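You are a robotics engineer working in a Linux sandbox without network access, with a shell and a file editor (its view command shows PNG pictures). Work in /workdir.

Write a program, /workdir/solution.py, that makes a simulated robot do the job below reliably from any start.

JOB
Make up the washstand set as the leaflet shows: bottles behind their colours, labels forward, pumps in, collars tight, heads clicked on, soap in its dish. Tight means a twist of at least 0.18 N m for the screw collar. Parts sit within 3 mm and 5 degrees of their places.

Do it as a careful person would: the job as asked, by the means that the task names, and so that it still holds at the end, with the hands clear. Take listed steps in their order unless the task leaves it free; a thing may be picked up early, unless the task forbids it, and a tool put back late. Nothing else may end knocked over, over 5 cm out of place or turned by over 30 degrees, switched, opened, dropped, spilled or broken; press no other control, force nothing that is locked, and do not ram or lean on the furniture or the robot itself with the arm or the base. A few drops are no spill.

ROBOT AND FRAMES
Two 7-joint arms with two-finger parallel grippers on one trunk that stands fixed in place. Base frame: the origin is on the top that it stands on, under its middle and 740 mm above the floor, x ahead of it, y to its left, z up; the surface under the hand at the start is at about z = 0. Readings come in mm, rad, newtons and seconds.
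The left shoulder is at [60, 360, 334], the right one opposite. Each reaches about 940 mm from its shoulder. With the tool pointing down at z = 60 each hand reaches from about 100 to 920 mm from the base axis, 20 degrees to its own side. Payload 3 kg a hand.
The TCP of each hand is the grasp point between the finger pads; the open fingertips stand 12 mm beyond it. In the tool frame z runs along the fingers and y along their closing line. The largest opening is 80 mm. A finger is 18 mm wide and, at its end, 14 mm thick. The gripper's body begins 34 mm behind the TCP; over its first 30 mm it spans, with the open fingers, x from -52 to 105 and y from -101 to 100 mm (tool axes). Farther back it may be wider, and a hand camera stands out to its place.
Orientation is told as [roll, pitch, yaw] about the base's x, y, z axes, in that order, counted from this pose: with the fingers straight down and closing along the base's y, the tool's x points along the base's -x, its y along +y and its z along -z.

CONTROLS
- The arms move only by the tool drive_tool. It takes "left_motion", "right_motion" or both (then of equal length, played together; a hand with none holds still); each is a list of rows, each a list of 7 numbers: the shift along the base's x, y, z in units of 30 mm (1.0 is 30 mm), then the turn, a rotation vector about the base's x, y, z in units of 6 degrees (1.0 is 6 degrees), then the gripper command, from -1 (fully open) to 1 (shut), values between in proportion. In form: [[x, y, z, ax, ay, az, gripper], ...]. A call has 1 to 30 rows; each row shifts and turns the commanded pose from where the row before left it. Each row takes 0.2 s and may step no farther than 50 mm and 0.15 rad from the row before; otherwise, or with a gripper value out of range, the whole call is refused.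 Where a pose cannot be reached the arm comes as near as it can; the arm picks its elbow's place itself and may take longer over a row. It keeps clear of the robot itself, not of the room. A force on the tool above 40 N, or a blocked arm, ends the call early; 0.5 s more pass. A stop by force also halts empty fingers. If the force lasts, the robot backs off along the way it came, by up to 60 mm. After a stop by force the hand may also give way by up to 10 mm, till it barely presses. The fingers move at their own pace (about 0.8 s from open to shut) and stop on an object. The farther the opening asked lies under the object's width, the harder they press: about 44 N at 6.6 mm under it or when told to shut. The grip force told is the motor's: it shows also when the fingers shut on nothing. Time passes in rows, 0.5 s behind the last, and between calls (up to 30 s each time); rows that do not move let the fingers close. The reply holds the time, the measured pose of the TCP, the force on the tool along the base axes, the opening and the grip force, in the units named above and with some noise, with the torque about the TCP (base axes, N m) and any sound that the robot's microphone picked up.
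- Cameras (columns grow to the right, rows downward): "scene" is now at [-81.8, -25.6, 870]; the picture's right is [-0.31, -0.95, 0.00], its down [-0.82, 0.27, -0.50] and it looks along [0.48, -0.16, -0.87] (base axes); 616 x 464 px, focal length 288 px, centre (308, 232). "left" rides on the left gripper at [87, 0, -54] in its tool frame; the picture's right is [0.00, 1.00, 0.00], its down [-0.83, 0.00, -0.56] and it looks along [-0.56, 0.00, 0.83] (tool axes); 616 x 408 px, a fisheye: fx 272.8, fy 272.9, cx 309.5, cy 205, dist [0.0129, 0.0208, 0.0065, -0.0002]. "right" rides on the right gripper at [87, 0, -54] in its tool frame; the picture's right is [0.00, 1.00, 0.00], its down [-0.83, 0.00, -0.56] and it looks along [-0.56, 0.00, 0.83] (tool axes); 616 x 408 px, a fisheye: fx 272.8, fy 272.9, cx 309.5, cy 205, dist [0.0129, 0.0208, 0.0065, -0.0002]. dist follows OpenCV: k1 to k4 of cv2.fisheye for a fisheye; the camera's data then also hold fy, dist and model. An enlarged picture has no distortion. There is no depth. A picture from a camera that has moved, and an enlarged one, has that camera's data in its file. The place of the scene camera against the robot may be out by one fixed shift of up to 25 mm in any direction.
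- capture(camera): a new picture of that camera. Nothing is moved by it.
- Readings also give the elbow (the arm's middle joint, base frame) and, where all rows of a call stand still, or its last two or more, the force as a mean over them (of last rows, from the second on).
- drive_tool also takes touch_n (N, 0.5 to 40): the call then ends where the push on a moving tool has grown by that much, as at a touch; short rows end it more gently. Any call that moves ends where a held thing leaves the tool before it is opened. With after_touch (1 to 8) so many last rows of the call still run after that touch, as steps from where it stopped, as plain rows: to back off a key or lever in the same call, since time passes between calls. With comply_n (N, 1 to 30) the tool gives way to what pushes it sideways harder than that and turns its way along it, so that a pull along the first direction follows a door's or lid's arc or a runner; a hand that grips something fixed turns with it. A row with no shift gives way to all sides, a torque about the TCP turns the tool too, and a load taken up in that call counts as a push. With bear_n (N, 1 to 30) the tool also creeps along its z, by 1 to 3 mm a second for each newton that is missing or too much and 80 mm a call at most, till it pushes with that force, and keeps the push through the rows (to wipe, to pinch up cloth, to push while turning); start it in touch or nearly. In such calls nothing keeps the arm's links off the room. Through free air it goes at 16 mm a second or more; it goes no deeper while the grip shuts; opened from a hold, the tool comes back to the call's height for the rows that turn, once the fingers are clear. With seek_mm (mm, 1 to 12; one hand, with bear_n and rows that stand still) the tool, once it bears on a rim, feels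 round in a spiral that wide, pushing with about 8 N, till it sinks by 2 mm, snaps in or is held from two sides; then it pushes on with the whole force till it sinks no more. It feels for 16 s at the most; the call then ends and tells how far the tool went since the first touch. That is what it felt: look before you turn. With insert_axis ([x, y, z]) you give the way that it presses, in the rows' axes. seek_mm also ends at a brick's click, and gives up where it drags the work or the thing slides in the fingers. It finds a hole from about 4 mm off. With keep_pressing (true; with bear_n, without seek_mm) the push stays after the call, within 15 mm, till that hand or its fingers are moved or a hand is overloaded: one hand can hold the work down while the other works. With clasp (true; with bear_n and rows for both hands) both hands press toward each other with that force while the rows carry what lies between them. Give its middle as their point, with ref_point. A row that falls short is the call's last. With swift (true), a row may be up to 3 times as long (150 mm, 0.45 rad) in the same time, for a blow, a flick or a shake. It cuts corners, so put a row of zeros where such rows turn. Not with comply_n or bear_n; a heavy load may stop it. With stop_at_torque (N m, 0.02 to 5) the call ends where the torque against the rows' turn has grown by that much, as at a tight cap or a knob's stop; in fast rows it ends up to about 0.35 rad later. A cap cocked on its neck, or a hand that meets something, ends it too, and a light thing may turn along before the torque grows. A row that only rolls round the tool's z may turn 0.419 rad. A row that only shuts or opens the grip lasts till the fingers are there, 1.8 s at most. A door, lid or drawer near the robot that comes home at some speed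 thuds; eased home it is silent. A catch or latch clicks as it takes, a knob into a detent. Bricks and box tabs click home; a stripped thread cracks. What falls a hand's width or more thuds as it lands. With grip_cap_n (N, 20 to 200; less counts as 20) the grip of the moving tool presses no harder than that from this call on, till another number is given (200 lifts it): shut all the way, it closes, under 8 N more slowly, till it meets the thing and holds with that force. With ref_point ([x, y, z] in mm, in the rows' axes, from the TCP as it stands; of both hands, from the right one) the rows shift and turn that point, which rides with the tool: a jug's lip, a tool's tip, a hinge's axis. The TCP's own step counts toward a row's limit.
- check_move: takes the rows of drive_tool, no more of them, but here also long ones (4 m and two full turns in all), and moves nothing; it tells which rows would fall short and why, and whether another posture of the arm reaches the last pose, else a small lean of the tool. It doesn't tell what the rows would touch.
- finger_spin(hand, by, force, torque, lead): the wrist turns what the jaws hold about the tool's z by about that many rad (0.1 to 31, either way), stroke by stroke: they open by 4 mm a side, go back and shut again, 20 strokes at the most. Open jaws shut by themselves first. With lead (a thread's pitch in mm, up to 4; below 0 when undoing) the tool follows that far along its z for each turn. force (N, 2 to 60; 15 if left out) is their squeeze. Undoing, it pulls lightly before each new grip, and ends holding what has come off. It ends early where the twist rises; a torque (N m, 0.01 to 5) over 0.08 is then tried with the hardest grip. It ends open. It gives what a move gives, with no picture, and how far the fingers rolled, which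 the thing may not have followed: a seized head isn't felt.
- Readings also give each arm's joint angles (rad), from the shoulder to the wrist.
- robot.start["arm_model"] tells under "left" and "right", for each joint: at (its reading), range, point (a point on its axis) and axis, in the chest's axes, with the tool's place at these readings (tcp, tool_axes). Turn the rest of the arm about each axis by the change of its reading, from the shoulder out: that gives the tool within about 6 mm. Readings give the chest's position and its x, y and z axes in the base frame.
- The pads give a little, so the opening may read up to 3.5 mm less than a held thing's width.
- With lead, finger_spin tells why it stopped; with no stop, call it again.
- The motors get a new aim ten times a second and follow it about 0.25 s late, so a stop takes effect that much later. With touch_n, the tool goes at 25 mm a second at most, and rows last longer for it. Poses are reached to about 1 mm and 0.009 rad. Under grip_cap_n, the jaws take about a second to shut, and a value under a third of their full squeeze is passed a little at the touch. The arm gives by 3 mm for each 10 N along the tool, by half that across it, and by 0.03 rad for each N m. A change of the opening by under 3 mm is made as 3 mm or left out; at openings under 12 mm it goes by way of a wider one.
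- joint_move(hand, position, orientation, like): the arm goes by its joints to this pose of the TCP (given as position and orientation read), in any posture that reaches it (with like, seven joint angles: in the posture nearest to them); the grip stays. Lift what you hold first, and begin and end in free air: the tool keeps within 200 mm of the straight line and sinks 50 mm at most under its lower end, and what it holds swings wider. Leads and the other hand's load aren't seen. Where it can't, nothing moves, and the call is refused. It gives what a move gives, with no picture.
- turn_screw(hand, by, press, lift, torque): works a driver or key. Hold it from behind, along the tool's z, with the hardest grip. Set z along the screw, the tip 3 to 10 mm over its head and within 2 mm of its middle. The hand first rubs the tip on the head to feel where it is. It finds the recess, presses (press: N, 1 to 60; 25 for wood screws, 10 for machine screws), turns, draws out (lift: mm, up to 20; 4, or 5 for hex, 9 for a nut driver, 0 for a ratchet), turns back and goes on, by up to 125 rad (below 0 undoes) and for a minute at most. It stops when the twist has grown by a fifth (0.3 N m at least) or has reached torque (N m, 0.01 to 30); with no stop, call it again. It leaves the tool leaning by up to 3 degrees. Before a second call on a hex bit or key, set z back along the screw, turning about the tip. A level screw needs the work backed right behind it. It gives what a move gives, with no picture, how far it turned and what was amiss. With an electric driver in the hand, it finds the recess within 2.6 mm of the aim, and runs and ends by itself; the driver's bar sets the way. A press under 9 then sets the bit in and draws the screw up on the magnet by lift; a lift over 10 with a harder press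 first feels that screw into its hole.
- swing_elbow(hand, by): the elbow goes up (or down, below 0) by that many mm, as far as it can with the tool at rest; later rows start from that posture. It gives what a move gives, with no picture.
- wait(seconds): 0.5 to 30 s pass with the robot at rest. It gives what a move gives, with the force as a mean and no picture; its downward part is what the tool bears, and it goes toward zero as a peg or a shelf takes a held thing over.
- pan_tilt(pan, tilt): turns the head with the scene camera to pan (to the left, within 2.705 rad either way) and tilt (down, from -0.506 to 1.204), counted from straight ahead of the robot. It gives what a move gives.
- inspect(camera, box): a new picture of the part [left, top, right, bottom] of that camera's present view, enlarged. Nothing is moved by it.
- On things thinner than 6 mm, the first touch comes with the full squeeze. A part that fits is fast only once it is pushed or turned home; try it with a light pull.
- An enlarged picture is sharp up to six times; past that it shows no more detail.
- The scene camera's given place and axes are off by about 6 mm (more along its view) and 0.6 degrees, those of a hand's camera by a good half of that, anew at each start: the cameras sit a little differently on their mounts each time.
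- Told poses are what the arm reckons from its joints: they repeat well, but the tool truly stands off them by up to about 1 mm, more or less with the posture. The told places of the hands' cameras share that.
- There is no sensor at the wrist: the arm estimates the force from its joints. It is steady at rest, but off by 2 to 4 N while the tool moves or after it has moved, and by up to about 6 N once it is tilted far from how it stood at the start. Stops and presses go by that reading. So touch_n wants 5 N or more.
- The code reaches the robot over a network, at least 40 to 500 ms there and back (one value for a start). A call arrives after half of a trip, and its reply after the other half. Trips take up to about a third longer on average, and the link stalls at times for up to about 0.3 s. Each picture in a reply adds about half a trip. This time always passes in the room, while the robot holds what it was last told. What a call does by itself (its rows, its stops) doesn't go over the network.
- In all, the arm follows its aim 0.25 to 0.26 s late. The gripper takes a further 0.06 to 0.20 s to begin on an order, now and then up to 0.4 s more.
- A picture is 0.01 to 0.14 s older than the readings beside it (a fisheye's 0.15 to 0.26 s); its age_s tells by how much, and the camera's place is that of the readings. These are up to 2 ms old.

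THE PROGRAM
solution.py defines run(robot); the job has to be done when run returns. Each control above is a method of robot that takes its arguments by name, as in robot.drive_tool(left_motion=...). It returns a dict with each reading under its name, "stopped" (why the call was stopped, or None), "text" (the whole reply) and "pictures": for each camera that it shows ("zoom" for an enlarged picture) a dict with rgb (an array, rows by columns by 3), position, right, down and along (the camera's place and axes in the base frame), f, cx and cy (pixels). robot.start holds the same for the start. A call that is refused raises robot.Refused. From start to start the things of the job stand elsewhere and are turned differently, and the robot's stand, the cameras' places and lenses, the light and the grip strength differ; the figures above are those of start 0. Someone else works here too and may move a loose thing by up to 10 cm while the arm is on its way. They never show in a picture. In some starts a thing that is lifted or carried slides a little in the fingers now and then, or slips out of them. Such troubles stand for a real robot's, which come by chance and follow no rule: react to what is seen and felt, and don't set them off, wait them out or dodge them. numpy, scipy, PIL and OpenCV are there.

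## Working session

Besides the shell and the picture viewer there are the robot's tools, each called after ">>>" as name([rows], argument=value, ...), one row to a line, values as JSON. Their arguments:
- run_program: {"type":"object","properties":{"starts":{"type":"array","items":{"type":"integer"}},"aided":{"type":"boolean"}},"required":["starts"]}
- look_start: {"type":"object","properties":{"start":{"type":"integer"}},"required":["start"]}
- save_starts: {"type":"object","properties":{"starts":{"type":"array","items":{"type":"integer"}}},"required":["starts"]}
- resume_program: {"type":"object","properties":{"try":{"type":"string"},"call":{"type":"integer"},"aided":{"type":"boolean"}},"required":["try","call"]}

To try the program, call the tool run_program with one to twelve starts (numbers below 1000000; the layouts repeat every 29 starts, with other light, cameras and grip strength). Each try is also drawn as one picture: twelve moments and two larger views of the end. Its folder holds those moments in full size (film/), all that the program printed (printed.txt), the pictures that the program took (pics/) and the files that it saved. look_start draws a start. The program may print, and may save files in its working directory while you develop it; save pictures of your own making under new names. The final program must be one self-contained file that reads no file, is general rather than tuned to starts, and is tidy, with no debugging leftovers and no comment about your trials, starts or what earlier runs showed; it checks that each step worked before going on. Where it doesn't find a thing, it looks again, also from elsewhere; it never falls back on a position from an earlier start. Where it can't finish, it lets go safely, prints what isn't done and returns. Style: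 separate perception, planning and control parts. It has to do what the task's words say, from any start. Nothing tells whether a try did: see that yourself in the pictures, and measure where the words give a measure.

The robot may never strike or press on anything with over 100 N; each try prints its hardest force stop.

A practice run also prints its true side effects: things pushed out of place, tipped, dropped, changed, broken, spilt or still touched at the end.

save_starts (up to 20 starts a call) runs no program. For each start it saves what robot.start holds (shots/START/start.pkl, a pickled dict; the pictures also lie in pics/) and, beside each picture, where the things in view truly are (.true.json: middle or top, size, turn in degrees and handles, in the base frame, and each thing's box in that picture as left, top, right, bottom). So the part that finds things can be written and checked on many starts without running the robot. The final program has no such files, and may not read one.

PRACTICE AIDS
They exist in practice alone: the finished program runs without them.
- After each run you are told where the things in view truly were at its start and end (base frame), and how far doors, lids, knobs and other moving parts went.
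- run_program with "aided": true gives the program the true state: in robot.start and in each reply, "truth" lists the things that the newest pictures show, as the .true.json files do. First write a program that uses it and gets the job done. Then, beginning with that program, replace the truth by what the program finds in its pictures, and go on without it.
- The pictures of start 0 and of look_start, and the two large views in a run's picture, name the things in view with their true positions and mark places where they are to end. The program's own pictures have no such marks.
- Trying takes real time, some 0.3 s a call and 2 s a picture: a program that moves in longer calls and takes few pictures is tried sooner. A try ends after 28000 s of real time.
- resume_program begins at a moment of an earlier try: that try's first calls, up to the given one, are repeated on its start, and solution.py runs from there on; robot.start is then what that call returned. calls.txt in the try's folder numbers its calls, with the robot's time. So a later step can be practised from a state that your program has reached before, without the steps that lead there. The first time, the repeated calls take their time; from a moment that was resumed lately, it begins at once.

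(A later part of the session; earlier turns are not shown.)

View /workdir/runs/002_start1/pics/000_scene.png

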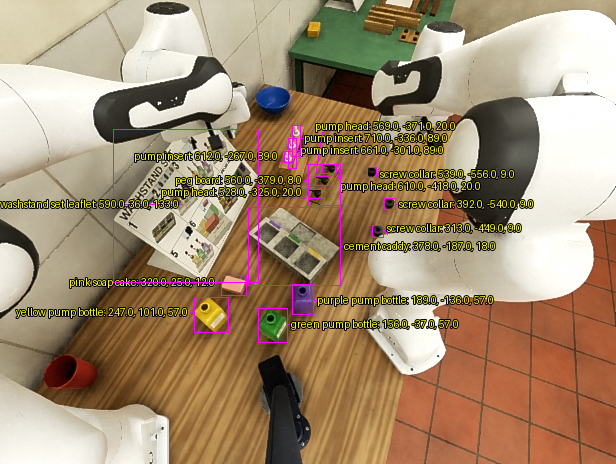

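```bash
cd /workdir; mkdir -p tmp; python3 -c "
import pickle, json, numpy as np, cv2
ims=[]
for s in range(20):
    d=pickle.load(open(f'shots/{s}/start.pkl','rb'))
    im=d['pictures']['scene']['rgb'][:,:,::-1].copy()
    cv2.putText(im,str(s),(10,30),0,1,(0,0,255),2)
    ims.append(im)
    th={}
    for c in ['scene','left','right']:
        for t in json.load(open(f'shots/{s}/pics/000_{c}.true.json'))['things']:
            th[(t['name'],tuple(t['centre']))]=t
    print('---',s, d['left_position'], d['right_position'], d['head pan, tilt'], d['pictures']['scene']['position'])
    for k in sorted(th):
        t=th[k]; print('   ',t['name'],t['centre'],t['size'],t['yaw'],t['tilt'], {a:b for a,b in t.items() if a not in ('name','centre','size','yaw','tilt','box','foot_top_z')} or '')
for j in range(4):
    sel=ims[j*6:j*6+6]
    while len(sel)<6: sel.append(np.zeros_like(ims[0]))
    cv2.imwrite(f'tmp/m{j}.png',np.vstack([np.hstack(sel[:3]),np.hstack(sel[3:])]))
"
```

```text
--- 0 [528.4, -29.7, 321.3] [448.9, -494.9, 297.2] [-0.316, 1.045] [-81.8 -25.6 870. ]
    cement caddy [432.0, -274.0, 18.0] [244.0, 146.0, 36.0] 50.0 0 
    green pump bottle [140.0, 29.0, 57.0] [52.0, 52.0, 113.0] -28.0 0 
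    peg board [575.0, -414.0, 8.0] [180.0, 44.0, 16.0] -42.0 0 
    pink soap cake [115.0, -130.0, 12.0] [62.0, 40.0, 24.0] 127.0 0 
    pump head [535.0, -356.0, 20.0] [26.0, 49.0, 24.0] 24.0 0 
    pump head [583.0, -405.0, 20.0] [26.0, 49.0, 24.0] 138.0 0 
    pump head [629.0, -447.0, 20.0] [26.0, 49.0, 24.0] 138.0 0 
    pump insert [614.0, -295.0, 89.0] [24.0, 24.0, 139.0] -46.0 0 
    pump insert [656.0, -338.0, 89.0] [24.0, 24.0, 139.0] -46.0 0 
    pump insert [698.0, -381.0, 89.0] [24.0, 24.0, 139.0] -46.0 0 
    purple pump bottle [329.0, -16.0, 57.0] [52.0, 52.0, 113.0] -161.0 0 
    screw collar [402.0, -482.0, 9.0] [32.0, 32.0, 18.0] -61.0 0 
    screw collar [458.0, -516.0, 9.0] [32.0, 32.0, 18.0] -18.0 0 
    screw collar [487.0, -596.0, 9.0] [32.0, 32.0, 18.0] -19.0 0 
    washstand set leaflet [560.0, 8.0, 133.0] [420.0, 193.0, 265.0] -51.0 0 
    yellow pump bottle [255.0, 68.0, 57.0] [52.0, 52.0, 113.0] 28.0 0 
--- 1 [553.7, -57.2, 334.7] [408.7, -532.7, 277.5] [-0.417, 1.031] [-83.5 -33.8 871.2]
    cement caddy [378.0, -187.0, 18.0] [244.0, 146.0, 36.0] 27.0 0 
    green pump bottle [156.0, -37.0, 57.0] [52.0, 52.0, 113.0] -53.0 0 
    peg board [560.0, -379.0, 8.0] [180.0, 44.0, 16.0] -49.0 0 
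    pink soap cake [320.0, 25.0, 12.0] [62.0, 40.0, 24.0] 50.0 0 
    pump head [528.0, -325.0, 20.0] [26.0, 49.0, 24.0] 131.0 0 
    pump head [569.0, -371.0, 20.0] [26.0, 49.0, 24.0] 131.0 0 
    pump head [610.0, -418.0, 20.0] [26.0, 49.0, 24.0] 131.0 0 
    pump insert [612.0, -267.0, 89.0] [24.0, 24.0, 139.0] -35.0 0 
    pump insert [661.0, -301.0, 89.0] [24.0, 24.0, 139.0] -35.0 0 
    pump insert [710.0, -336.0, 89.0] [24.0, 24.0, 139.0] -35.0 0 
    purple pump bottle [189.0, -136.0, 57.0] [52.0, 52.0, 113.0] -20.0 0 
    screw collar [313.0, -449.0, 9.0] [32.0, 32.0, 18.0] -108.0 0 
    screw collar [392.0, -540.0, 9.0] [32.0, 32.0, 18.0] -61.0 0 
    screw collar [539.0, -556.0, 9.0] [32.0, 32.0, 18.0] -19.0 0 
    washstand set leaflet [590.0, 36.0, 133.0] [420.0, 193.0, 265.0] -41.0 0 
    yellow pump bottle [247.0, 101.0, 57.0] [52.0, 52.0, 113.0] -62.0 0 
--- 2 [547.6, -88.4, 320.0] [367.7, -536.2, 278.8] [-0.396, 1.044] [-84.1 -31.9 870.1]
    cement caddy [397.0, -240.0, 18.0] [244.0, 146.0, 36.0] -176.0 0 
    green pump bottle [101.0, -58.0, 57.0] [52.0, 52.0, 113.0] 8.0 0 
    peg board [587.0, -429.0, 8.0] [180.0, 44.0, 16.0] -45.0 0 
    pink soap cake [170.0, -133.0, 12.0] [62.0, 40.0, 24.0] -139.0 0 
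    pump head [551.0, -377.0, 20.0] [26.0, 49.0, 24.0] 135.0 0 
    pump head [595.0, -421.0, 20.0] [26.0, 49.0, 24.0] 135.0 0 
    pump head [639.0, -464.0, 20.0] [26.0, 49.0, 24.0] 135.0 0 
    pump insert [647.0, -322.0, 89.0] [24.0, 24.0, 139.0] -51.0 0 
    pump insert [685.0, -368.0, 89.0] [24.0, 24.0, 139.0] -51.0 0 
    pump insert [723.0, -414.0, 89.0] [24.0, 24.0, 139.0] -51.0 0 
    purple pump bottle [357.0, 0.0, 57.0] [52.0, 52.0, 113.0] -139.0 0 
    screw collar [331.0, -430.0, 9.0] [32.0, 32.0, 18.0] -67.0 0 
    screw collar [426.0, -549.0, 9.0] [32.0, 32.0, 18.0] -28.0 0 
    screw collar [523.0, -485.0, 9.0] [32.0, 32.0, 18.0] -28.0 0 
    washstand set leaflet [607.0, 13.0, 133.0] [420.0, 193.0, 265.0] -42.0 0 
    yellow pump bottle [214.0, 63.0, 57.0] [52.0, 52.0, 113.0] -174.0 0 
--- 3 [526.4, -12.4, 272.7] [333.5, -510.0, 301.2] [-0.288, 1.089] [-85.  -22.2 866.5]
    cement caddy [284.0, -171.0, 18.0] [244.0, 146.0, 36.0] 164.0 0 
    green pump bottle [104.0, 84.0, 57.0] [52.0, 52.0, 113.0] -64.0 0 
    pink soap cake [396.0, -26.0, 12.0] [62.0, 40.0, 24.0] 147.0 0 
    pump head [441.0, -300.0, 20.0] [26.0, 49.0, 24.0] 134.0 0 
    pump head [484.0, -345.0, 20.0] [26.0, 49.0, 24.0] 134.0 0 
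    pump head [530.0, -396.0, 20.0] [26.0, 49.0, 24.0] -35.0 0 
    pump insert [527.0, -245.0, 89.0] [24.0, 24.0, 139.0] -32.0 0 
    pump insert [578.0, -277.0, 89.0] [24.0, 24.0, 139.0] -32.0 0 
    pump insert [629.0, -308.0, 89.0] [24.0, 24.0, 139.0] -32.0 0 
    pump stand [578.0, -277.0, 62.0] [200.0, 80.0, 124.0] -32.0 0 
    purple pump bottle [302.0, 74.0, 57.0] [52.0, 52.0, 113.0] 15.0 0 
    screw collar [340.0, -472.0, 9.0] [32.0, 32.0, 18.0] -48.0 0 
    screw collar [375.0, -394.0, 9.0] [32.0, 32.0, 18.0] -28.0 0 
    screw collar [435.0, -438.0, 9.0] [32.0, 32.0, 18.0] -102.0 0 
    washstand set leaflet [527.0, 77.0, 133.0] [420.0, 193.0, 265.0] -48.0 0 
    yellow pump bottle [204.0, 154.0, 57.0] [52.0, 52.0, 113.0] -43.0 0 
--- 4 [588.6, -10.4, 347.1] [351.5, -498.9, 331.4] [-0.353, 1.049] [-83.1 -28.3 869.7]
    cement caddy [440.0, -195.0, 18.0] [244.0, 146.0, 36.0] 178.0 0 
    green pump bottle [118.0, 23.0, 57.0] [52.0, 52.0, 113.0] -15.0 0 
    peg board [597.0, -469.0, 8.0] [180.0, 44.0, 16.0] -48.0 0 
    pink soap cake [321.0, -388.0, 12.0] [62.0, 40.0, 24.0] 165.0 0 
    pump head [556.0, -424.0, 20.0] [26.0, 49.0, 24.0] 166.0 0 
    pump head [599.0, -471.0, 20.0] [26.0, 49.0, 24.0] -84.0 0 
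    pump head [647.0, -507.0, 20.0] [26.0, 49.0, 24.0] 132.0 0 
    pump insert [648.0, -320.0, 89.0] [24.0, 24.0, 139.0] -57.0 0 
    pump insert [681.0, -371.0, 89.0] [24.0, 24.0, 139.0] -57.0 0 
    pump insert [714.0, -421.0, 89.0] [24.0, 24.0, 139.0] -57.0 0 
    purple pump bottle [207.0, -147.0, 57.0] [52.0, 52.0, 113.0] 176.0 0 
    screw collar [354.0, -480.0, 9.0] [32.0, 32.0, 18.0] -43.0 0 
    screw collar [444.0, -477.0, 9.0] [32.0, 32.0, 18.0] -42.0 0 
    screw collar [503.0, -526.0, 9.0] [32.0, 32.0, 18.0] -84.0 0 
    washstand set leaflet [594.0, 47.0, 133.0] [420.0, 193.0, 265.0] -45.0 0 
    yellow pump bottle [279.0, 30.0, 57.0] [52.0, 52.0, 113.0] 137.0 0 
--- 5 [553.4, -84.9, 297.9] [359.7, -393.7, 286.7] [-0.328, 1.019] [-79.9 -27.2 872.1]
    cement caddy [383.0, -258.0, 18.0] [244.0, 146.0, 36.0] 128.0 0 
    green pump bottle [100.0, -158.0, 57.0] [52.0, 52.0, 113.0] -37.0 0 
    peg board [606.0, -449.0, 8.0] [180.0, 44.0, 16.0] -51.0 0 
    pink soap cake [362.0, 103.0, 12.0] [62.0, 40.0, 24.0] -155.0 0 
    pump head [572.0, -390.0, 20.0] [26.0, 49.0, 24.0] 40.0 0 
    pump head [603.0, -454.0, 20.0] [26.0, 49.0, 24.0] -134.0 0 
    pump head [654.0, -490.0, 20.0] [26.0, 49.0, 24.0] 129.0 0 
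    pump insert [639.0, -345.0, 89.0] [24.0, 24.0, 139.0] -36.0 0 
    pump insert [687.0, -381.0, 89.0] [24.0, 24.0, 139.0] -36.0 0 
    pump insert [735.0, -417.0, 89.0] [24.0, 24.0, 139.0] -36.0 0 
    purple pump bottle [275.0, -95.0, 57.0] [52.0, 52.0, 113.0] -54.0 0 
    screw collar [374.0, -486.0, 9.0] [32.0, 32.0, 18.0] -25.0 0 
    screw collar [482.0, -569.0, 9.0] [32.0, 32.0, 18.0] -14.0 0 
    screw collar [498.0, -458.0, 9.0] [32.0, 32.0, 18.0] 91.0 0 
    washstand set leaflet [609.0, -36.0, 133.0] [420.0, 193.0, 265.0] -44.0 0 
    yellow pump bottle [162.0, -81.0, 57.0] [52.0, 52.0, 113.0] -35.0 0 
--- 6 [641.7, 20.2, 363.4] [417.9, -510.9, 303.8] [-0.127, 1.084] [-82. -10. 867.]
    cement caddy [366.0, -91.0, 18.0] [244.0, 146.0, 36.0] -33.0 0 
    green pump bottle [75.0, 140.0, 57.0] [52.0, 52.0, 113.0] -41.0 0 
    peg board [519.0, -378.0, 8.0] [180.0, 44.0, 16.0] -58.0 0 
    pink soap cake [250.0, -175.0, 12.0] [62.0, 40.0, 24.0] 130.0 0 
    pump head [497.0, -319.0, 20.0] [26.0, 49.0, 24.0] 122.0 0 
    pump head [529.0, -372.0, 20.0] [26.0, 49.0, 24.0] 122.0 0 
    pump head [562.0, -424.0, 20.0] [26.0, 49.0, 24.0] 122.0 0 
    pump insert [570.0, -198.0, 89.0] [24.0, 24.0, 139.0] -16.0 0 
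    pump insert [627.0, -215.0, 89.0] [24.0, 24.0, 139.0] -16.0 0 
    pump insert [685.0, -231.0, 89.0] [24.0, 24.0, 139.0] -16.0 0 
    purple pump bottle [79.0, -70.0, 57.0] [52.0, 52.0, 113.0] -57.0 0 
    screw collar [323.0, -281.0, 9.0] [32.0, 32.0, 18.0] -73.0 0 
    screw collar [385.0, -317.0, 9.0] [32.0, 32.0, 18.0] -17.0 0 
    screw collar [412.0, -504.0, 9.0] [32.0, 32.0, 18.0] -46.0 0 
    washstand set leaflet [485.0, 135.0, 133.0] [420.0, 193.0, 265.0] -48.0 0 
    yellow pump bottle [243.0, 93.0, 57.0] [52.0, 52.0, 113.0] 62.0 0 
--- 7 [521.3, -26.8, 318.6] [341.3, -408.2, 326.2] [-0.234, 1.096] [-84.7 -18.  865.9]
    cement caddy [341.0, -159.0, 18.0] [244.0, 146.0, 36.0] -139.0 0 
    green pump bottle [68.0, -128.0, 57.0] [52.0, 52.0, 113.0] -15.0 0 
    pink soap cake [419.0, -320.0, 12.0] [62.0, 40.0, 24.0] 55.0 0 
    pump head [534.0, -399.0, 20.0] [26.0, 49.0, 24.0] 135.0 0 
    pump head [577.0, -443.0, 20.0] [26.0, 49.0, 24.0] 135.0 0 
    pump head [621.0, -487.0, 20.0] [26.0, 49.0, 24.0] 135.0 0 
    pump insert [572.0, -248.0, 89.0] [24.0, 24.0, 139.0] -52.0 0 
    pump insert [609.0, -295.0, 89.0] [24.0, 24.0, 139.0] -52.0 0 
    pump insert [646.0, -342.0, 89.0] [24.0, 24.0, 139.0] -52.0 0 
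    pump stand [609.0, -295.0, 62.0] [200.0, 80.0, 124.0] -52.0 0 
    purple pump bottle [217.0, -80.0, 57.0] [52.0, 52.0, 113.0] -44.0 0 
    screw collar [379.0, -412.0, 9.0] [32.0, 32.0, 18.0] -44.0 0 
    screw collar [415.0, -525.0, 9.0] [32.0, 32.0, 18.0] -53.0 0 
    screw collar [479.0, -355.0, 9.0] [32.0, 32.0, 18.0] -6.0 0 
    washstand set leaflet [588.0, 50.0, 133.0] [420.0, 193.0, 265.0] -41.0 0 
    yellow pump bottle [273.0, 32.0, 57.0] [52.0, 52.0, 113.0] -23.0 0 
--- 8 [476.7, -89.8, 379.0] [473.5, -489.8, 299.1] [-0.307, 1.028] [-80.  -25.3 871.5]
    cement caddy [399.0, -265.0, 18.0] [244.0, 146.0, 36.0] 134.0 0 
    green pump bottle [189.0, -133.0, 57.0] [52.0, 52.0, 113.0] 73.0 0 
    peg board [592.0, -428.0, 8.0] [180.0, 44.0, 16.0] -44.0 0 
    pink soap cake [264.0, -430.0, 12.0] [62.0, 40.0, 24.0] 133.0 0 
    pump head [556.0, -377.0, 20.0] [26.0, 49.0, 24.0] 136.0 0 
    pump head [560.0, -553.0, 12.0] [26.0, 49.0, 24.0] -51.0 0 
    pump head [600.0, -420.0, 20.0] [26.0, 49.0, 24.0] 136.0 0 
    pump insert [642.0, -301.0, 89.0] [24.0, 24.0, 139.0] -51.0 0 
    pump insert [680.0, -348.0, 89.0] [24.0, 24.0, 139.0] -51.0 0 
    pump insert [718.0, -394.0, 89.0] [24.0, 24.0, 139.0] -51.0 0 
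    purple pump bottle [301.0, -38.0, 57.0] [52.0, 52.0, 113.0] 81.0 0 
    screw collar [397.0, -523.0, 9.0] [32.0, 32.0, 18.0] -52.0 0 
    screw collar [421.0, -468.0, 9.0] [32.0, 32.0, 18.0] -28.0 0 
    screw collar [475.0, -447.0, 9.0] [32.0, 32.0, 18.0] -45.0 0 
    washstand set leaflet [519.0, 35.0, 133.0] [420.0, 193.0, 265.0] -28.0 0 
    yellow pump bottle [165.0, 41.0, 57.0] [52.0, 52.0, 113.0] -137.0 0 
--- 9 [551.3, -16.2, 289.7] [364.4, -451.0, 284.4] [-0.337, 1.038] [-81.8 -27.3 870.5]
    cement caddy [426.0, -170.0, 18.0] [244.0, 146.0, 36.0] 45.0 0 
    green pump bottle [121.0, -74.0, 57.0] [52.0, 52.0, 113.0] 163.0 0 
    peg board [575.0, -446.0, 8.0] [180.0, 44.0, 16.0] -41.0 0 
    pink soap cake [206.0, -207.0, 12.0] [62.0, 40.0, 24.0] 143.0 0 
    pump head [536.0, -396.0, 20.0] [26.0, 49.0, 24.0] 139.0 0 
    pump head [583.0, -437.0, 20.0] [26.0, 49.0, 24.0] 139.0 0 
    pump head [629.0, -478.0, 20.0] [26.0, 49.0, 24.0] 139.0 0 
    pump insert [607.0, -298.0, 89.0] [24.0, 24.0, 139.0] -51.0 0 
    pump insert [645.0, -345.0, 89.0] [24.0, 24.0, 139.0] -51.0 0 
    pump insert [683.0, -391.0, 89.0] [24.0, 24.0, 139.0] -51.0 0 
    purple pump bottle [270.0, -108.0, 57.0] [52.0, 52.0, 113.0] 31.0 0 
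    screw collar [379.0, -388.0, 9.0] [32.0, 32.0, 18.0] -41.0 0 
    screw collar [435.0, -417.0, 9.0] [32.0, 32.0, 18.0] -62.0 0 
    screw collar [528.0, -493.0, 9.0] [32.0, 32.0, 18.0] -156.0 0 
    washstand set leaflet [582.0, 26.0, 133.0] [420.0, 193.0, 265.0] -48.0 0 
    yellow pump bottle [284.0, 53.0, 57.0] [52.0, 52.0, 113.0] -33.0 0 
--- 10 [554.0, -50.6, 378.5] [435.0, -538.3, 327.6] [-0.356, 1.028] [-81.5 -29.3 871.4]
    cement caddy [416.0, -190.0, 18.0] [244.0, 146.0, 36.0] 118.0 0 
    green pump bottle [118.0, -81.0, 57.0] [52.0, 52.0, 113.0] -42.0 0 
    peg board [566.0, -414.0, 8.0] [180.0, 44.0, 16.0] -40.0 0 
    pink soap cake [299.0, -308.0, 12.0] [62.0, 40.0, 24.0] 86.0 0 
    pump head [525.0, -365.0, 20.0] [26.0, 49.0, 24.0] 140.0 0 
    pump head [573.0, -405.0, 20.0] [26.0, 49.0, 24.0] 140.0 0 
    pump head [637.0, -453.0, 20.0] [26.0, 49.0, 24.0] 143.0 0 
    pump insert [623.0, -310.0, 89.0] [24.0, 24.0, 139.0] -37.0 0 
    pump insert [671.0, -347.0, 89.0] [24.0, 24.0, 139.0] -37.0 0 
    pump insert [719.0, -383.0, 89.0] [24.0, 24.0, 139.0] -37.0 0 
    purple pump bottle [237.0, -108.0, 57.0] [52.0, 52.0, 113.0] -58.0 0 
    screw collar [295.0, -435.0, 9.0] [32.0, 32.0, 18.0] -83.0 0 
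    screw collar [440.0, -578.0, 9.0] [32.0, 32.0, 18.0] -27.0 0 
    screw collar [486.0, -523.0, 9.0] [32.0, 32.0, 18.0] -66.0 0 
    washstand set leaflet [502.0, 90.0, 133.0] [420.0, 193.0, 265.0] -48.0 0 
    yellow pump bottle [225.0, 85.0, 57.0] [52.0, 52.0, 113.0] -67.0 0 
--- 11 [552.3, -91.1, 279.3] [370.3, -447.0, 349.5] [-0.469, 1.066] [-88.3 -36.3 868.3]
    cement caddy [426.0, -185.0, 18.0] [244.0, 146.0, 36.0] -163.0 0 
    green pump bottle [48.0, -100.0, 57.0] [52.0, 52.0, 113.0] -18.0 0 
    pink soap cake [294.0, -328.0, 12.0] [62.0, 40.0, 24.0] -66.0 0 
    pump head [596.0, -382.0, 20.0] [26.0, 49.0, 24.0] 117.0 0 
    pump head [624.0, -437.0, 20.0] [26.0, 49.0, 24.0] 117.0 0 
    pump head [653.0, -492.0, 20.0] [26.0, 49.0, 24.0] 117.0 0 
    pump insert [629.0, -288.0, 89.0] [24.0, 24.0, 139.0] -39.0 0 
    pump insert [676.0, -326.0, 89.0] [24.0, 24.0, 139.0] -39.0 0 
    pump insert [722.0, -364.0, 89.0] [24.0, 24.0, 139.0] -39.0 0 
    pump stand [676.0, -326.0, 62.0] [200.0, 80.0, 124.0] -39.0 0 
    purple pump bottle [299.0, -48.0, 57.0] [52.0, 52.0, 113.0] 87.0 0 
    screw collar [461.0, -436.0, 9.0] [32.0, 32.0, 18.0] -31.0 0 
    screw collar [467.0, -608.0, 9.0] [32.0, 32.0, 18.0] -53.0 0 
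    screw collar [497.0, -538.0, 9.0] [32.0, 32.0, 18.0] -18.0 0 
    washstand set leaflet [586.0, 38.0, 133.0] [420.0, 193.0, 265.0] -41.0 0 
    yellow pump bottle [211.0, 87.0, 57.0] [52.0, 52.0, 113.0] 96.0 0 
--- 12 [558.4, -40.3, 356.3] [370.8, -553.6, 374.4] [-0.435, 1.108] [-90.8 -32.  865. ]
    cement caddy [329.0, -250.0, 18.0] [244.0, 146.0, 36.0] 73.0 0 
    green pump bottle [258.0, 64.0, 57.0] [52.0, 52.0, 113.0] -119.0 0 
    pink soap cake [17.0, -166.0, 12.0] [62.0, 40.0, 24.0] 89.0 0 
    pump head [300.0, -629.0, 20.0] [26.0, 49.0, 24.0] 88.0 0 
    pump head [302.0, -567.0, 20.0] [26.0, 49.0, 24.0] 88.0 0 
    pump head [305.0, -505.0, 20.0] [26.0, 49.0, 24.0] 88.0 0 
    pump insert [438.0, -619.0, 89.0] [24.0, 24.0, 139.0] -90.0 0 
    pump insert [438.0, -559.0, 89.0] [24.0, 24.0, 139.0] -90.0 0 
    pump insert [438.0, -499.0, 89.0] [24.0, 24.0, 139.0] -90.0 0 
    pump stand [438.0, -559.0, 62.0] [200.0, 80.0, 124.0] -90.0 0 
    purple pump bottle [350.0, -51.0, 57.0] [52.0, 52.0, 113.0] 82.0 0 
    screw collar [62.0, -604.0, 9.0] [32.0, 32.0, 18.0] -83.0 0 
    screw collar [144.0, -521.0, 9.0] [32.0, 32.0, 18.0] -95.0 0 
    screw collar [173.0, -395.0, 9.0] [32.0, 32.0, 18.0] -105.0 0 
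    washstand set leaflet [599.0, -185.0, 133.0] [420.0, 193.0, 265.0] -94.0 0 
    yellow pump bottle [425.0, 106.0, 57.0] [52.0, 52.0, 113.0] -9.0 0 
--- 13 [485.1, -5.4, 272.8] [365.5, -488.2, 271.4] [-0.452, 1.061] [-87.4 -35.3 868.6]
    cement caddy [358.0, -259.0, 18.0] [244.0, 146.0, 36.0] 91.0 0 
    green pump bottle [201.0, 4.0, 57.0] [52.0, 52.0, 113.0] -114.0 0 
    pink soap cake [202.0, -177.0, 12.0] [62.0, 40.0, 24.0] 94.0 0 
    pump head [298.0, -540.0, 20.0] [26.0, 49.0, 24.0] -55.0 0 
    pump head [299.0, -475.0, 20.0] [26.0, 49.0, 24.0] 95.0 0 
    pump head [311.0, -599.0, 20.0] [26.0, 49.0, 24.0] 95.0 0 
    pump insert [406.0, -467.0, 89.0] [24.0, 24.0, 139.0] -73.0 0 
    pump insert [424.0, -524.0, 89.0] [24.0, 24.0, 139.0] -73.0 0 
    pump insert [441.0, -581.0, 89.0] [24.0, 24.0, 139.0] -73.0 0 
    pump stand [424.0, -524.0, 62.0] [200.0, 80.0, 124.0] -73.0 0 
    purple pump bottle [324.0, -42.0, 57.0] [52.0, 52.0, 113.0] 123.0 0 
    screw collar [178.0, -465.0, 9.0] [32.0, 32.0, 18.0] -68.0 0 
    screw collar [198.0, -373.0, 9.0] [32.0, 32.0, 18.0] -122.0 0 
    screw collar [206.0, -618.0, 9.0] [32.0, 32.0, 18.0] -97.0 0 
    washstand set leaflet [568.0, -103.0, 133.0] [420.0, 193.0, 265.0] -84.0 0 
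    yellow pump bottle [377.0, 66.0, 57.0] [52.0, 52.0, 113.0] -62.0 0 
--- 14 [557.9, -46.0, 321.6] [395.2, -545.8, 378.4] [-0.421, 1.035] [-84.  -34.  870.9]
    cement caddy [375.0, -245.0, 18.0] [244.0, 146.0, 36.0] -6.0 0 
    green pump bottle [123.0, -125.0, 57.0] [52.0, 52.0, 113.0] -148.0 0 
    pink soap cake [288.0, 103.0, 12.0] [62.0, 40.0, 24.0] 84.0 0 
    pump head [534.0, -367.0, 20.0] [26.0, 49.0, 24.0] 133.0 0 
    pump head [584.0, -418.0, 20.0] [26.0, 49.0, 24.0] -177.0 0 
    pump head [619.0, -458.0, 20.0] [26.0, 49.0, 24.0] 133.0 0 
    pump insert [601.0, -318.0, 89.0] [24.0, 24.0, 139.0] -45.0 0 
    pump insert [644.0, -360.0, 89.0] [24.0, 24.0, 139.0] -45.0 0 
    pump insert [686.0, -403.0, 89.0] [24.0, 24.0, 139.0] -45.0 0 
    pump stand [644.0, -360.0, 62.0] [200.0, 80.0, 124.0] -45.0 0 
    purple pump bottle [280.0, -67.0, 57.0] [52.0, 52.0, 113.0] -67.0 0 
    screw collar [315.0, -450.0, 9.0] [32.0, 32.0, 18.0] -63.0 0 
    screw collar [480.0, -524.0, 9.0] [32.0, 32.0, 18.0] -136.0 0 
    screw collar [638.0, -555.0, 9.0] [32.0, 32.0, 18.0] -39.0 0 
    washstand set leaflet [613.0, -49.0, 133.0] [420.0, 193.0, 265.0] -59.0 0 
    yellow pump bottle [183.0, 31.0, 57.0] [52.0, 52.0, 113.0] -164.0 0 
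--- 15 [475.8, -93.9, 373.6] [68.0, -780.0, 325.2] [-0.759, 1.072] [-102.   -54.9  867.9]
    cement caddy [308.0, -279.0, 18.0] [244.0, 146.0, 36.0] -4.0 0 
    green pump bottle [127.0, -25.0, 57.0] [52.0, 52.0, 113.0] 57.0 0 
    peg board [250.0, -580.0, 8.0] [180.0, 44.0, 16.0] -93.0 0 
    pink soap cake [100.0, -132.0, 12.0] [62.0, 40.0, 24.0] -158.0 0 
    pump head [258.0, -643.0, 20.0] [26.0, 49.0, 24.0] 87.0 0 
    pump head [261.0, -581.0, 20.0] [26.0, 49.0, 24.0] 87.0 0 
    pump head [265.0, -519.0, 20.0] [26.0, 49.0, 24.0] 87.0 0 
    pump insert [377.0, -481.0, 89.0] [24.0, 24.0, 139.0] -84.0 0 
    pump insert [384.0, -541.0, 89.0] [24.0, 24.0, 139.0] -84.0 0 
    pump insert [390.0, -600.0, 89.0] [24.0, 24.0, 139.0] -84.0 0 
    purple pump bottle [251.0, -80.0, 57.0] [52.0, 52.0, 113.0] -63.0 0 
    screw collar [111.0, -545.0, 9.0] [32.0, 32.0, 18.0] -61.0 0 
    screw collar [151.0, -476.0, 9.0] [32.0, 32.0, 18.0] -62.0 0 
    screw collar [178.0, -620.0, 9.0] [32.0, 32.0, 18.0] -104.0 0 
    washstand set leaflet [588.0, -304.0, 133.0] [420.0, 193.0, 265.0] -95.0 0 
    yellow pump bottle [357.0, -59.0, 57.0] [52.0, 52.0, 113.0] -71.0 0 
--- 16 [550.5, -104.8, 291.2] [310.9, -429.2, 377.0] [-0.29, 1.028] [-79.6 -24.  871.4]
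    cement caddy [403.0, -165.0, 18.0] [244.0, 146.0, 36.0] -111.0 0 
    green pump bottle [128.0, -91.0, 57.0] [52.0, 52.0, 113.0] -56.0 0 
    pink soap cake [303.0, -365.0, 12.0] [62.0, 40.0, 24.0] -91.0 0 
    pump head [550.0, -407.0, 20.0] [26.0, 49.0, 24.0] 152.0 0 
    pump head [605.0, -436.0, 20.0] [26.0, 49.0, 24.0] 152.0 0 
    pump head [671.0, -475.0, 20.0] [26.0, 49.0, 24.0] -49.0 0 
    pump insert [643.0, -246.0, 89.0] [24.0, 24.0, 139.0] -37.0 0 
    pump insert [691.0, -282.0, 89.0] [24.0, 24.0, 139.0] -37.0 0 
    pump insert [738.0, -319.0, 89.0] [24.0, 24.0, 139.0] -37.0 0 
    pump stand [691.0, -282.0, 62.0] [200.0, 80.0, 124.0] -37.0 0 
    purple pump bottle [304.0, 19.0, 57.0] [52.0, 52.0, 113.0] -157.0 0 
    screw collar [364.0, -425.0, 9.0] [32.0, 32.0, 18.0] -63.0 0 
    screw collar [447.0, -501.0, 9.0] [32.0, 32.0, 18.0] -23.0 0 
    screw collar [501.0, -568.0, 9.0] [32.0, 32.0, 18.0] -66.0 0 
    washstand set leaflet [544.0, 86.0, 133.0] [420.0, 193.0, 265.0] -39.0 0 
    yellow pump bottle [176.0, 37.0, 57.0] [52.0, 52.0, 113.0] -26.0 0 
--- 17 [554.9, -75.2, 268.9] [192.4, -758.6, 284.8] [-0.407, 1.072] [-86.7 -31.6 867.8]
    cement caddy [380.0, -202.0, 18.0] [244.0, 146.0, 36.0] -114.0 0 
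    green pump bottle [221.0, -4.0, 57.0] [52.0, 52.0, 113.0] -88.0 0 
    peg board [326.0, -462.0, 8.0] [180.0, 44.0, 16.0] -90.0 0 
    pink soap cake [150.0, -84.0, 12.0] [62.0, 40.0, 24.0] 169.0 0 
    pump head [338.0, -524.0, 20.0] [26.0, 49.0, 24.0] 90.0 0 
    pump head [338.0, -462.0, 20.0] [26.0, 49.0, 24.0] 90.0 0 
    pump head [338.0, -400.0, 20.0] [26.0, 49.0, 24.0] 90.0 0 
    pump insert [425.0, -551.0, 89.0] [24.0, 24.0, 139.0] -102.0 0 
    pump insert [438.0, -492.0, 89.0] [24.0, 24.0, 139.0] -102.0 0 
    pump insert [451.0, -434.0, 89.0] [24.0, 24.0, 139.0] -102.0 0 
    purple pump bottle [325.0, 44.0, 57.0] [52.0, 52.0, 113.0] -118.0 0 
    screw collar [152.0, -503.0, 9.0] [32.0, 32.0, 18.0] -110.0 0 
    screw collar [207.0, -441.0, 9.0] [32.0, 32.0, 18.0] -88.0 0 
    screw collar [219.0, -564.0, 9.0] [32.0, 32.0, 18.0] -106.0 0 
    washstand set leaflet [657.0, -125.0, 133.0] [420.0, 193.0, 265.0] -87.0 0 
    yellow pump bottle [452.0, 60.0, 57.0] [52.0, 52.0, 113.0] -41.0 0 
--- 18 [475.5, -95.8, 342.6] [360.3, -443.1, 296.0] [-0.131, 1.077] [-81.3 -10.4 867.5]
    cement caddy [362.0, -255.0, 18.0] [244.0, 146.0, 36.0] -96.0 0 
    green pump bottle [100.0, -160.0, 57.0] [52.0, 52.0, 113.0] -27.0 0 
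    peg board [583.0, -397.0, 8.0] [180.0, 44.0, 16.0] -39.0 0 
    pink soap cake [399.0, -6.0, 12.0] [62.0, 40.0, 24.0] 98.0 0 
    pump head [542.0, -349.0, 20.0] [26.0, 49.0, 24.0] 141.0 0 
    pump head [590.0, -388.0, 20.0] [26.0, 49.0, 24.0] 141.0 0 
    pump head [638.0, -427.0, 20.0] [26.0, 49.0, 24.0] 141.0 0 
    pump insert [641.0, -258.0, 89.0] [24.0, 24.0, 139.0] -56.0 0 
    pump insert [674.0, -308.0, 89.0] [24.0, 24.0, 139.0] -56.0 0 
    pump insert [708.0, -357.0, 89.0] [24.0, 24.0, 139.0] -56.0 0 
    purple pump bottle [211.0, -39.0, 57.0] [52.0, 52.0, 113.0] -14.0 0 
    screw collar [366.0, -494.0, 9.0] [32.0, 32.0, 18.0] -76.0 0 
    screw collar [411.0, -455.0, 9.0] [32.0, 32.0, 18.0] -52.0 0 
    screw collar [538.0, -481.0, 9.0] [32.0, 32.0, 18.0] -111.0 0 
    washstand set leaflet [568.0, 51.0, 133.0] [420.0, 193.0, 265.0] -43.0 0 
    yellow pump bottle [196.0, 100.0, 57.0] [52.0, 52.0, 113.0] 12.0 0 
--- 19 [485.7, -9.6, 320.4] [359.0, -456.7, 316.4] [-0.258, 1.047] [-80.5 -20.9 869.9]
    cement caddy [369.0, -185.0, 18.0] [244.0, 146.0, 36.0] 21.0 0 
    green pump bottle [116.0, -73.0, 57.0] [52.0, 52.0, 113.0] -42.0 0 
    peg board [578.0, -438.0, 8.0] [180.0, 44.0, 16.0] -46.0 0 
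    pink soap cake [254.0, 113.0, 12.0] [62.0, 40.0, 24.0] -94.0 0 
    pump head [543.0, -386.0, 20.0] [26.0, 49.0, 24.0] 134.0 0 
    pump head [564.0, -437.0, 20.0] [26.0, 49.0, 24.0] -34.0 0 
    pump head [629.0, -475.0, 20.0] [26.0, 49.0, 24.0] 134.0 0 
    pump insert [633.0, -286.0, 89.0] [24.0, 24.0, 139.0] -60.0 0 
    pump insert [664.0, -338.0, 89.0] [24.0, 24.0, 139.0] -60.0 0 
    pump insert [694.0, -390.0, 89.0] [24.0, 24.0, 139.0] -60.0 0 
    purple pump bottle [229.0, -83.0, 57.0] [52.0, 52.0, 113.0] -18.0 0 
    screw collar [430.0, -533.0, 9.0] [32.0, 32.0, 18.0] -82.0 0 
    screw collar [449.0, -373.0, 9.0] [32.0, 32.0, 18.0] -11.0 0 
    screw collar [489.0, -471.0, 9.0] [32.0, 32.0, 18.0] -42.0 0 
    washstand set leaflet [521.0, 74.0, 133.0] [420.0, 193.0, 265.0] -47.0 0 
    yellow pump bottle [141.0, 66.0, 57.0] [52.0, 52.0, 113.0] -61.0 0 
```

View /workdir/tmp/m0.png

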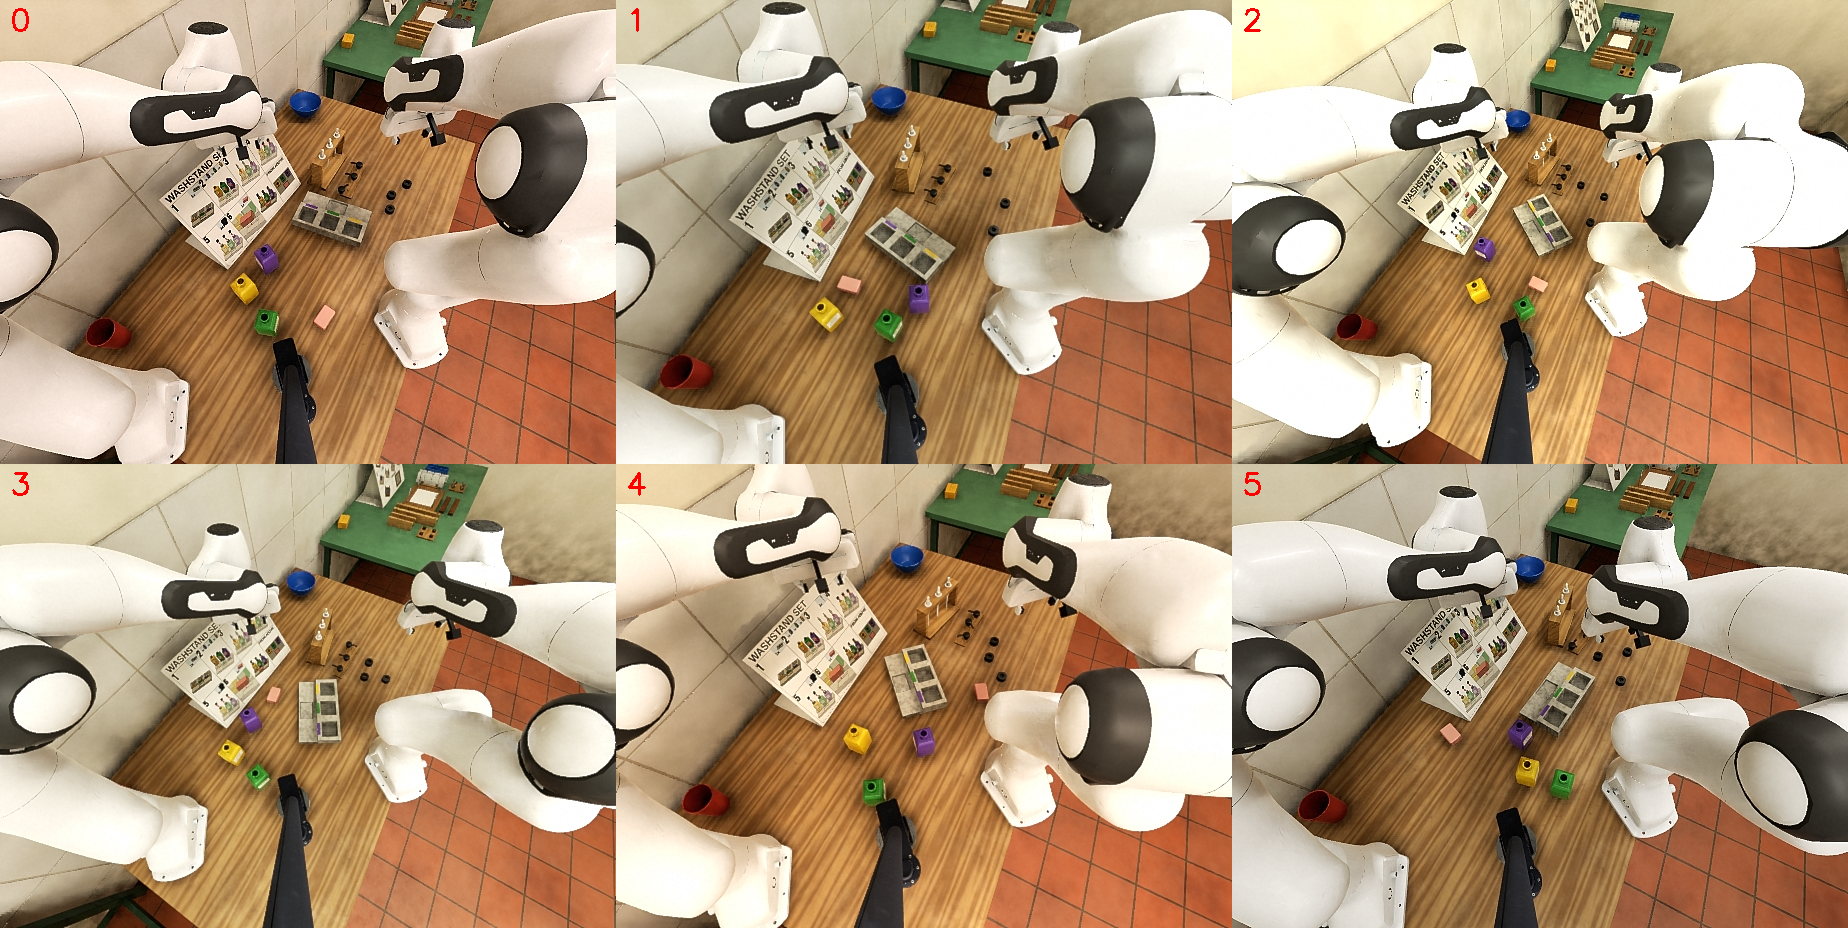

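View /workdir/tmp/m1.png

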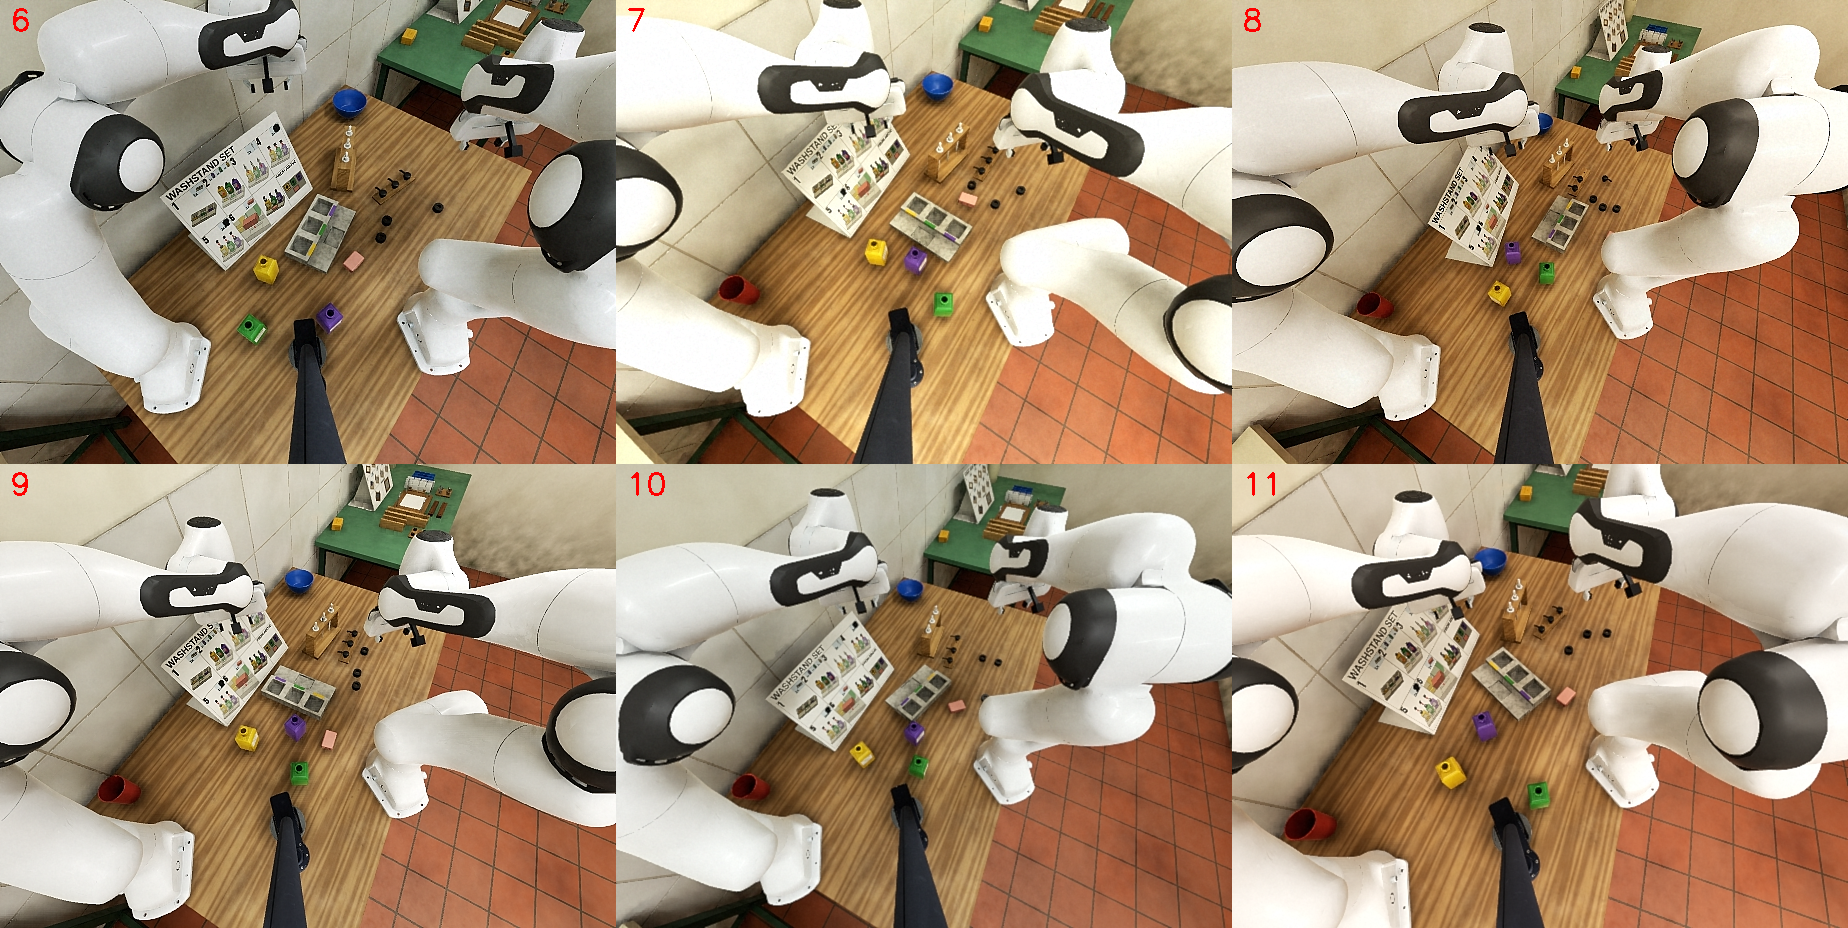

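```bash
cd /workdir; cat > solution.py <<'EOF'
import numpy as np, pickle
from scipy.spatial.transform import Rotation as Rot
R0=np.diag([-1.,1,-1])
def Rof(o): return Rot.from_euler('xyz',o).as_matrix()@R0
def Rz(a): return Rot.from_euler('z',a,degrees=True).as_matrix()
def Ry(a): return Rot.from_euler('y',a,degrees=True).as_matrix()
def proj(c,P):
    d=np.array(P,float)-c['position']; x,y,z=d@c['right'],d@c['down'],d@c['along']
    if c.get('model')=='fisheye':
        r=np.hypot(x,y); t=np.arctan2(r,z); k=c['dist']; td=t*(1+k[0]*t**2+k[1]*t**4+k[2]*t**6+k[3]*t**8)
        return c['cx']+c['f']*td*x/r, c['cy']+c['fy']*td*y/r
    return c['cx']+c['f']*x/z, c['cy']+c['f']*y/z
def run(robot):
    st=dict(robot.start)
    def move(h,p,R,g=-1):
        p0=np.array(st[h+'_position']); Ra=Rof(st[h+'_orientation'])
        d=np.array(p)-p0; rv=Rot.from_matrix(R@Ra.T).as_rotvec()
        n=int(max(1,np.ceil(np.linalg.norm(d)/40),np.ceil(np.linalg.norm(rv)/0.14)))
        row=list(d/n/30)+list(np.degrees(rv)/n/6)+[g]
        r=robot.drive_tool(**{h+'_motion':[row]*n}); st.update(r)
        print(h,np.round(p),r[h+'_position'],r[h+'_orientation'],r['stopped'],list(r.get('pictures',{})), r['t'])
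        return r
    def zoom(cam,c,P,w):
        u,v=proj(c,P); h=w*0.7
        r=robot.inspect(camera=cam,box=[int(max(0,u-w/2)),int(max(0,v-h/2)),int(min(616,u+w/2)),int(min(408,v+h/2))])
        print({k:(v if k!='rgb' else v.shape) for k,v in r['pictures']['zoom'].items()})
        return r
    r=move('left',[528,-30,420],R0); print(r['text'])
    r=move('left',[350,250,450],R0)
    r=robot.capture(camera='scene'); c=r['pictures']['scene']; print(r['text'])
    r=zoom('scene',c,[560,8,133],170); print(r['text'])
    zoom('scene',c,[620,-370,60],100)
    # leaflet from the front
    Rl=Rz(39)@Ry(-25)@R0
    r=move('right',[430,-200,330],R0)
    r=move('right',[440,-90,240],Rl)
    c=robot.capture(camera='right')['pictures']['right']
    L=np.array([560,8,133.]); ex=Rz(-51)[:,0]
    zoom('right',c,L,420)
    for a in (-105,105):
        zoom('right',c,L+a*ex,240)
    r=move('right',[430,-200,330],R0)
    r=move('right',[432,-274,200],Rz(-40)@Ry(30)@R0)
    c=robot.capture(camera='right')['pictures']['right']
    zoom('right',c,[432,-274,20],330)
    r=move('right',[560,-430,150],Rz(45)@R0)
    c=robot.capture(camera='right')['pictures']['right']
    zoom('right',c,[583,-405,20],140)
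    zoom('right',c,[656,-338,100],200)
    r=move('right',[458,-516,90],R0)
    c=robot.capture(camera='right')['pictures']['right']
    zoom('right',c,[458,-516,10],100)
    r=move('right',[458,-400,300],R0)
    r=move('right',[260,-60,220],Rz(90)@R0)
    c=robot.capture(camera='right')['pictures']['right']
    zoom('right',c,[255,68,60],140)
    zoom('right',c,[329,-16,60],140)
    zoom('right',c,[140,29,60],140)
EOF
```

```text
(no output)
```

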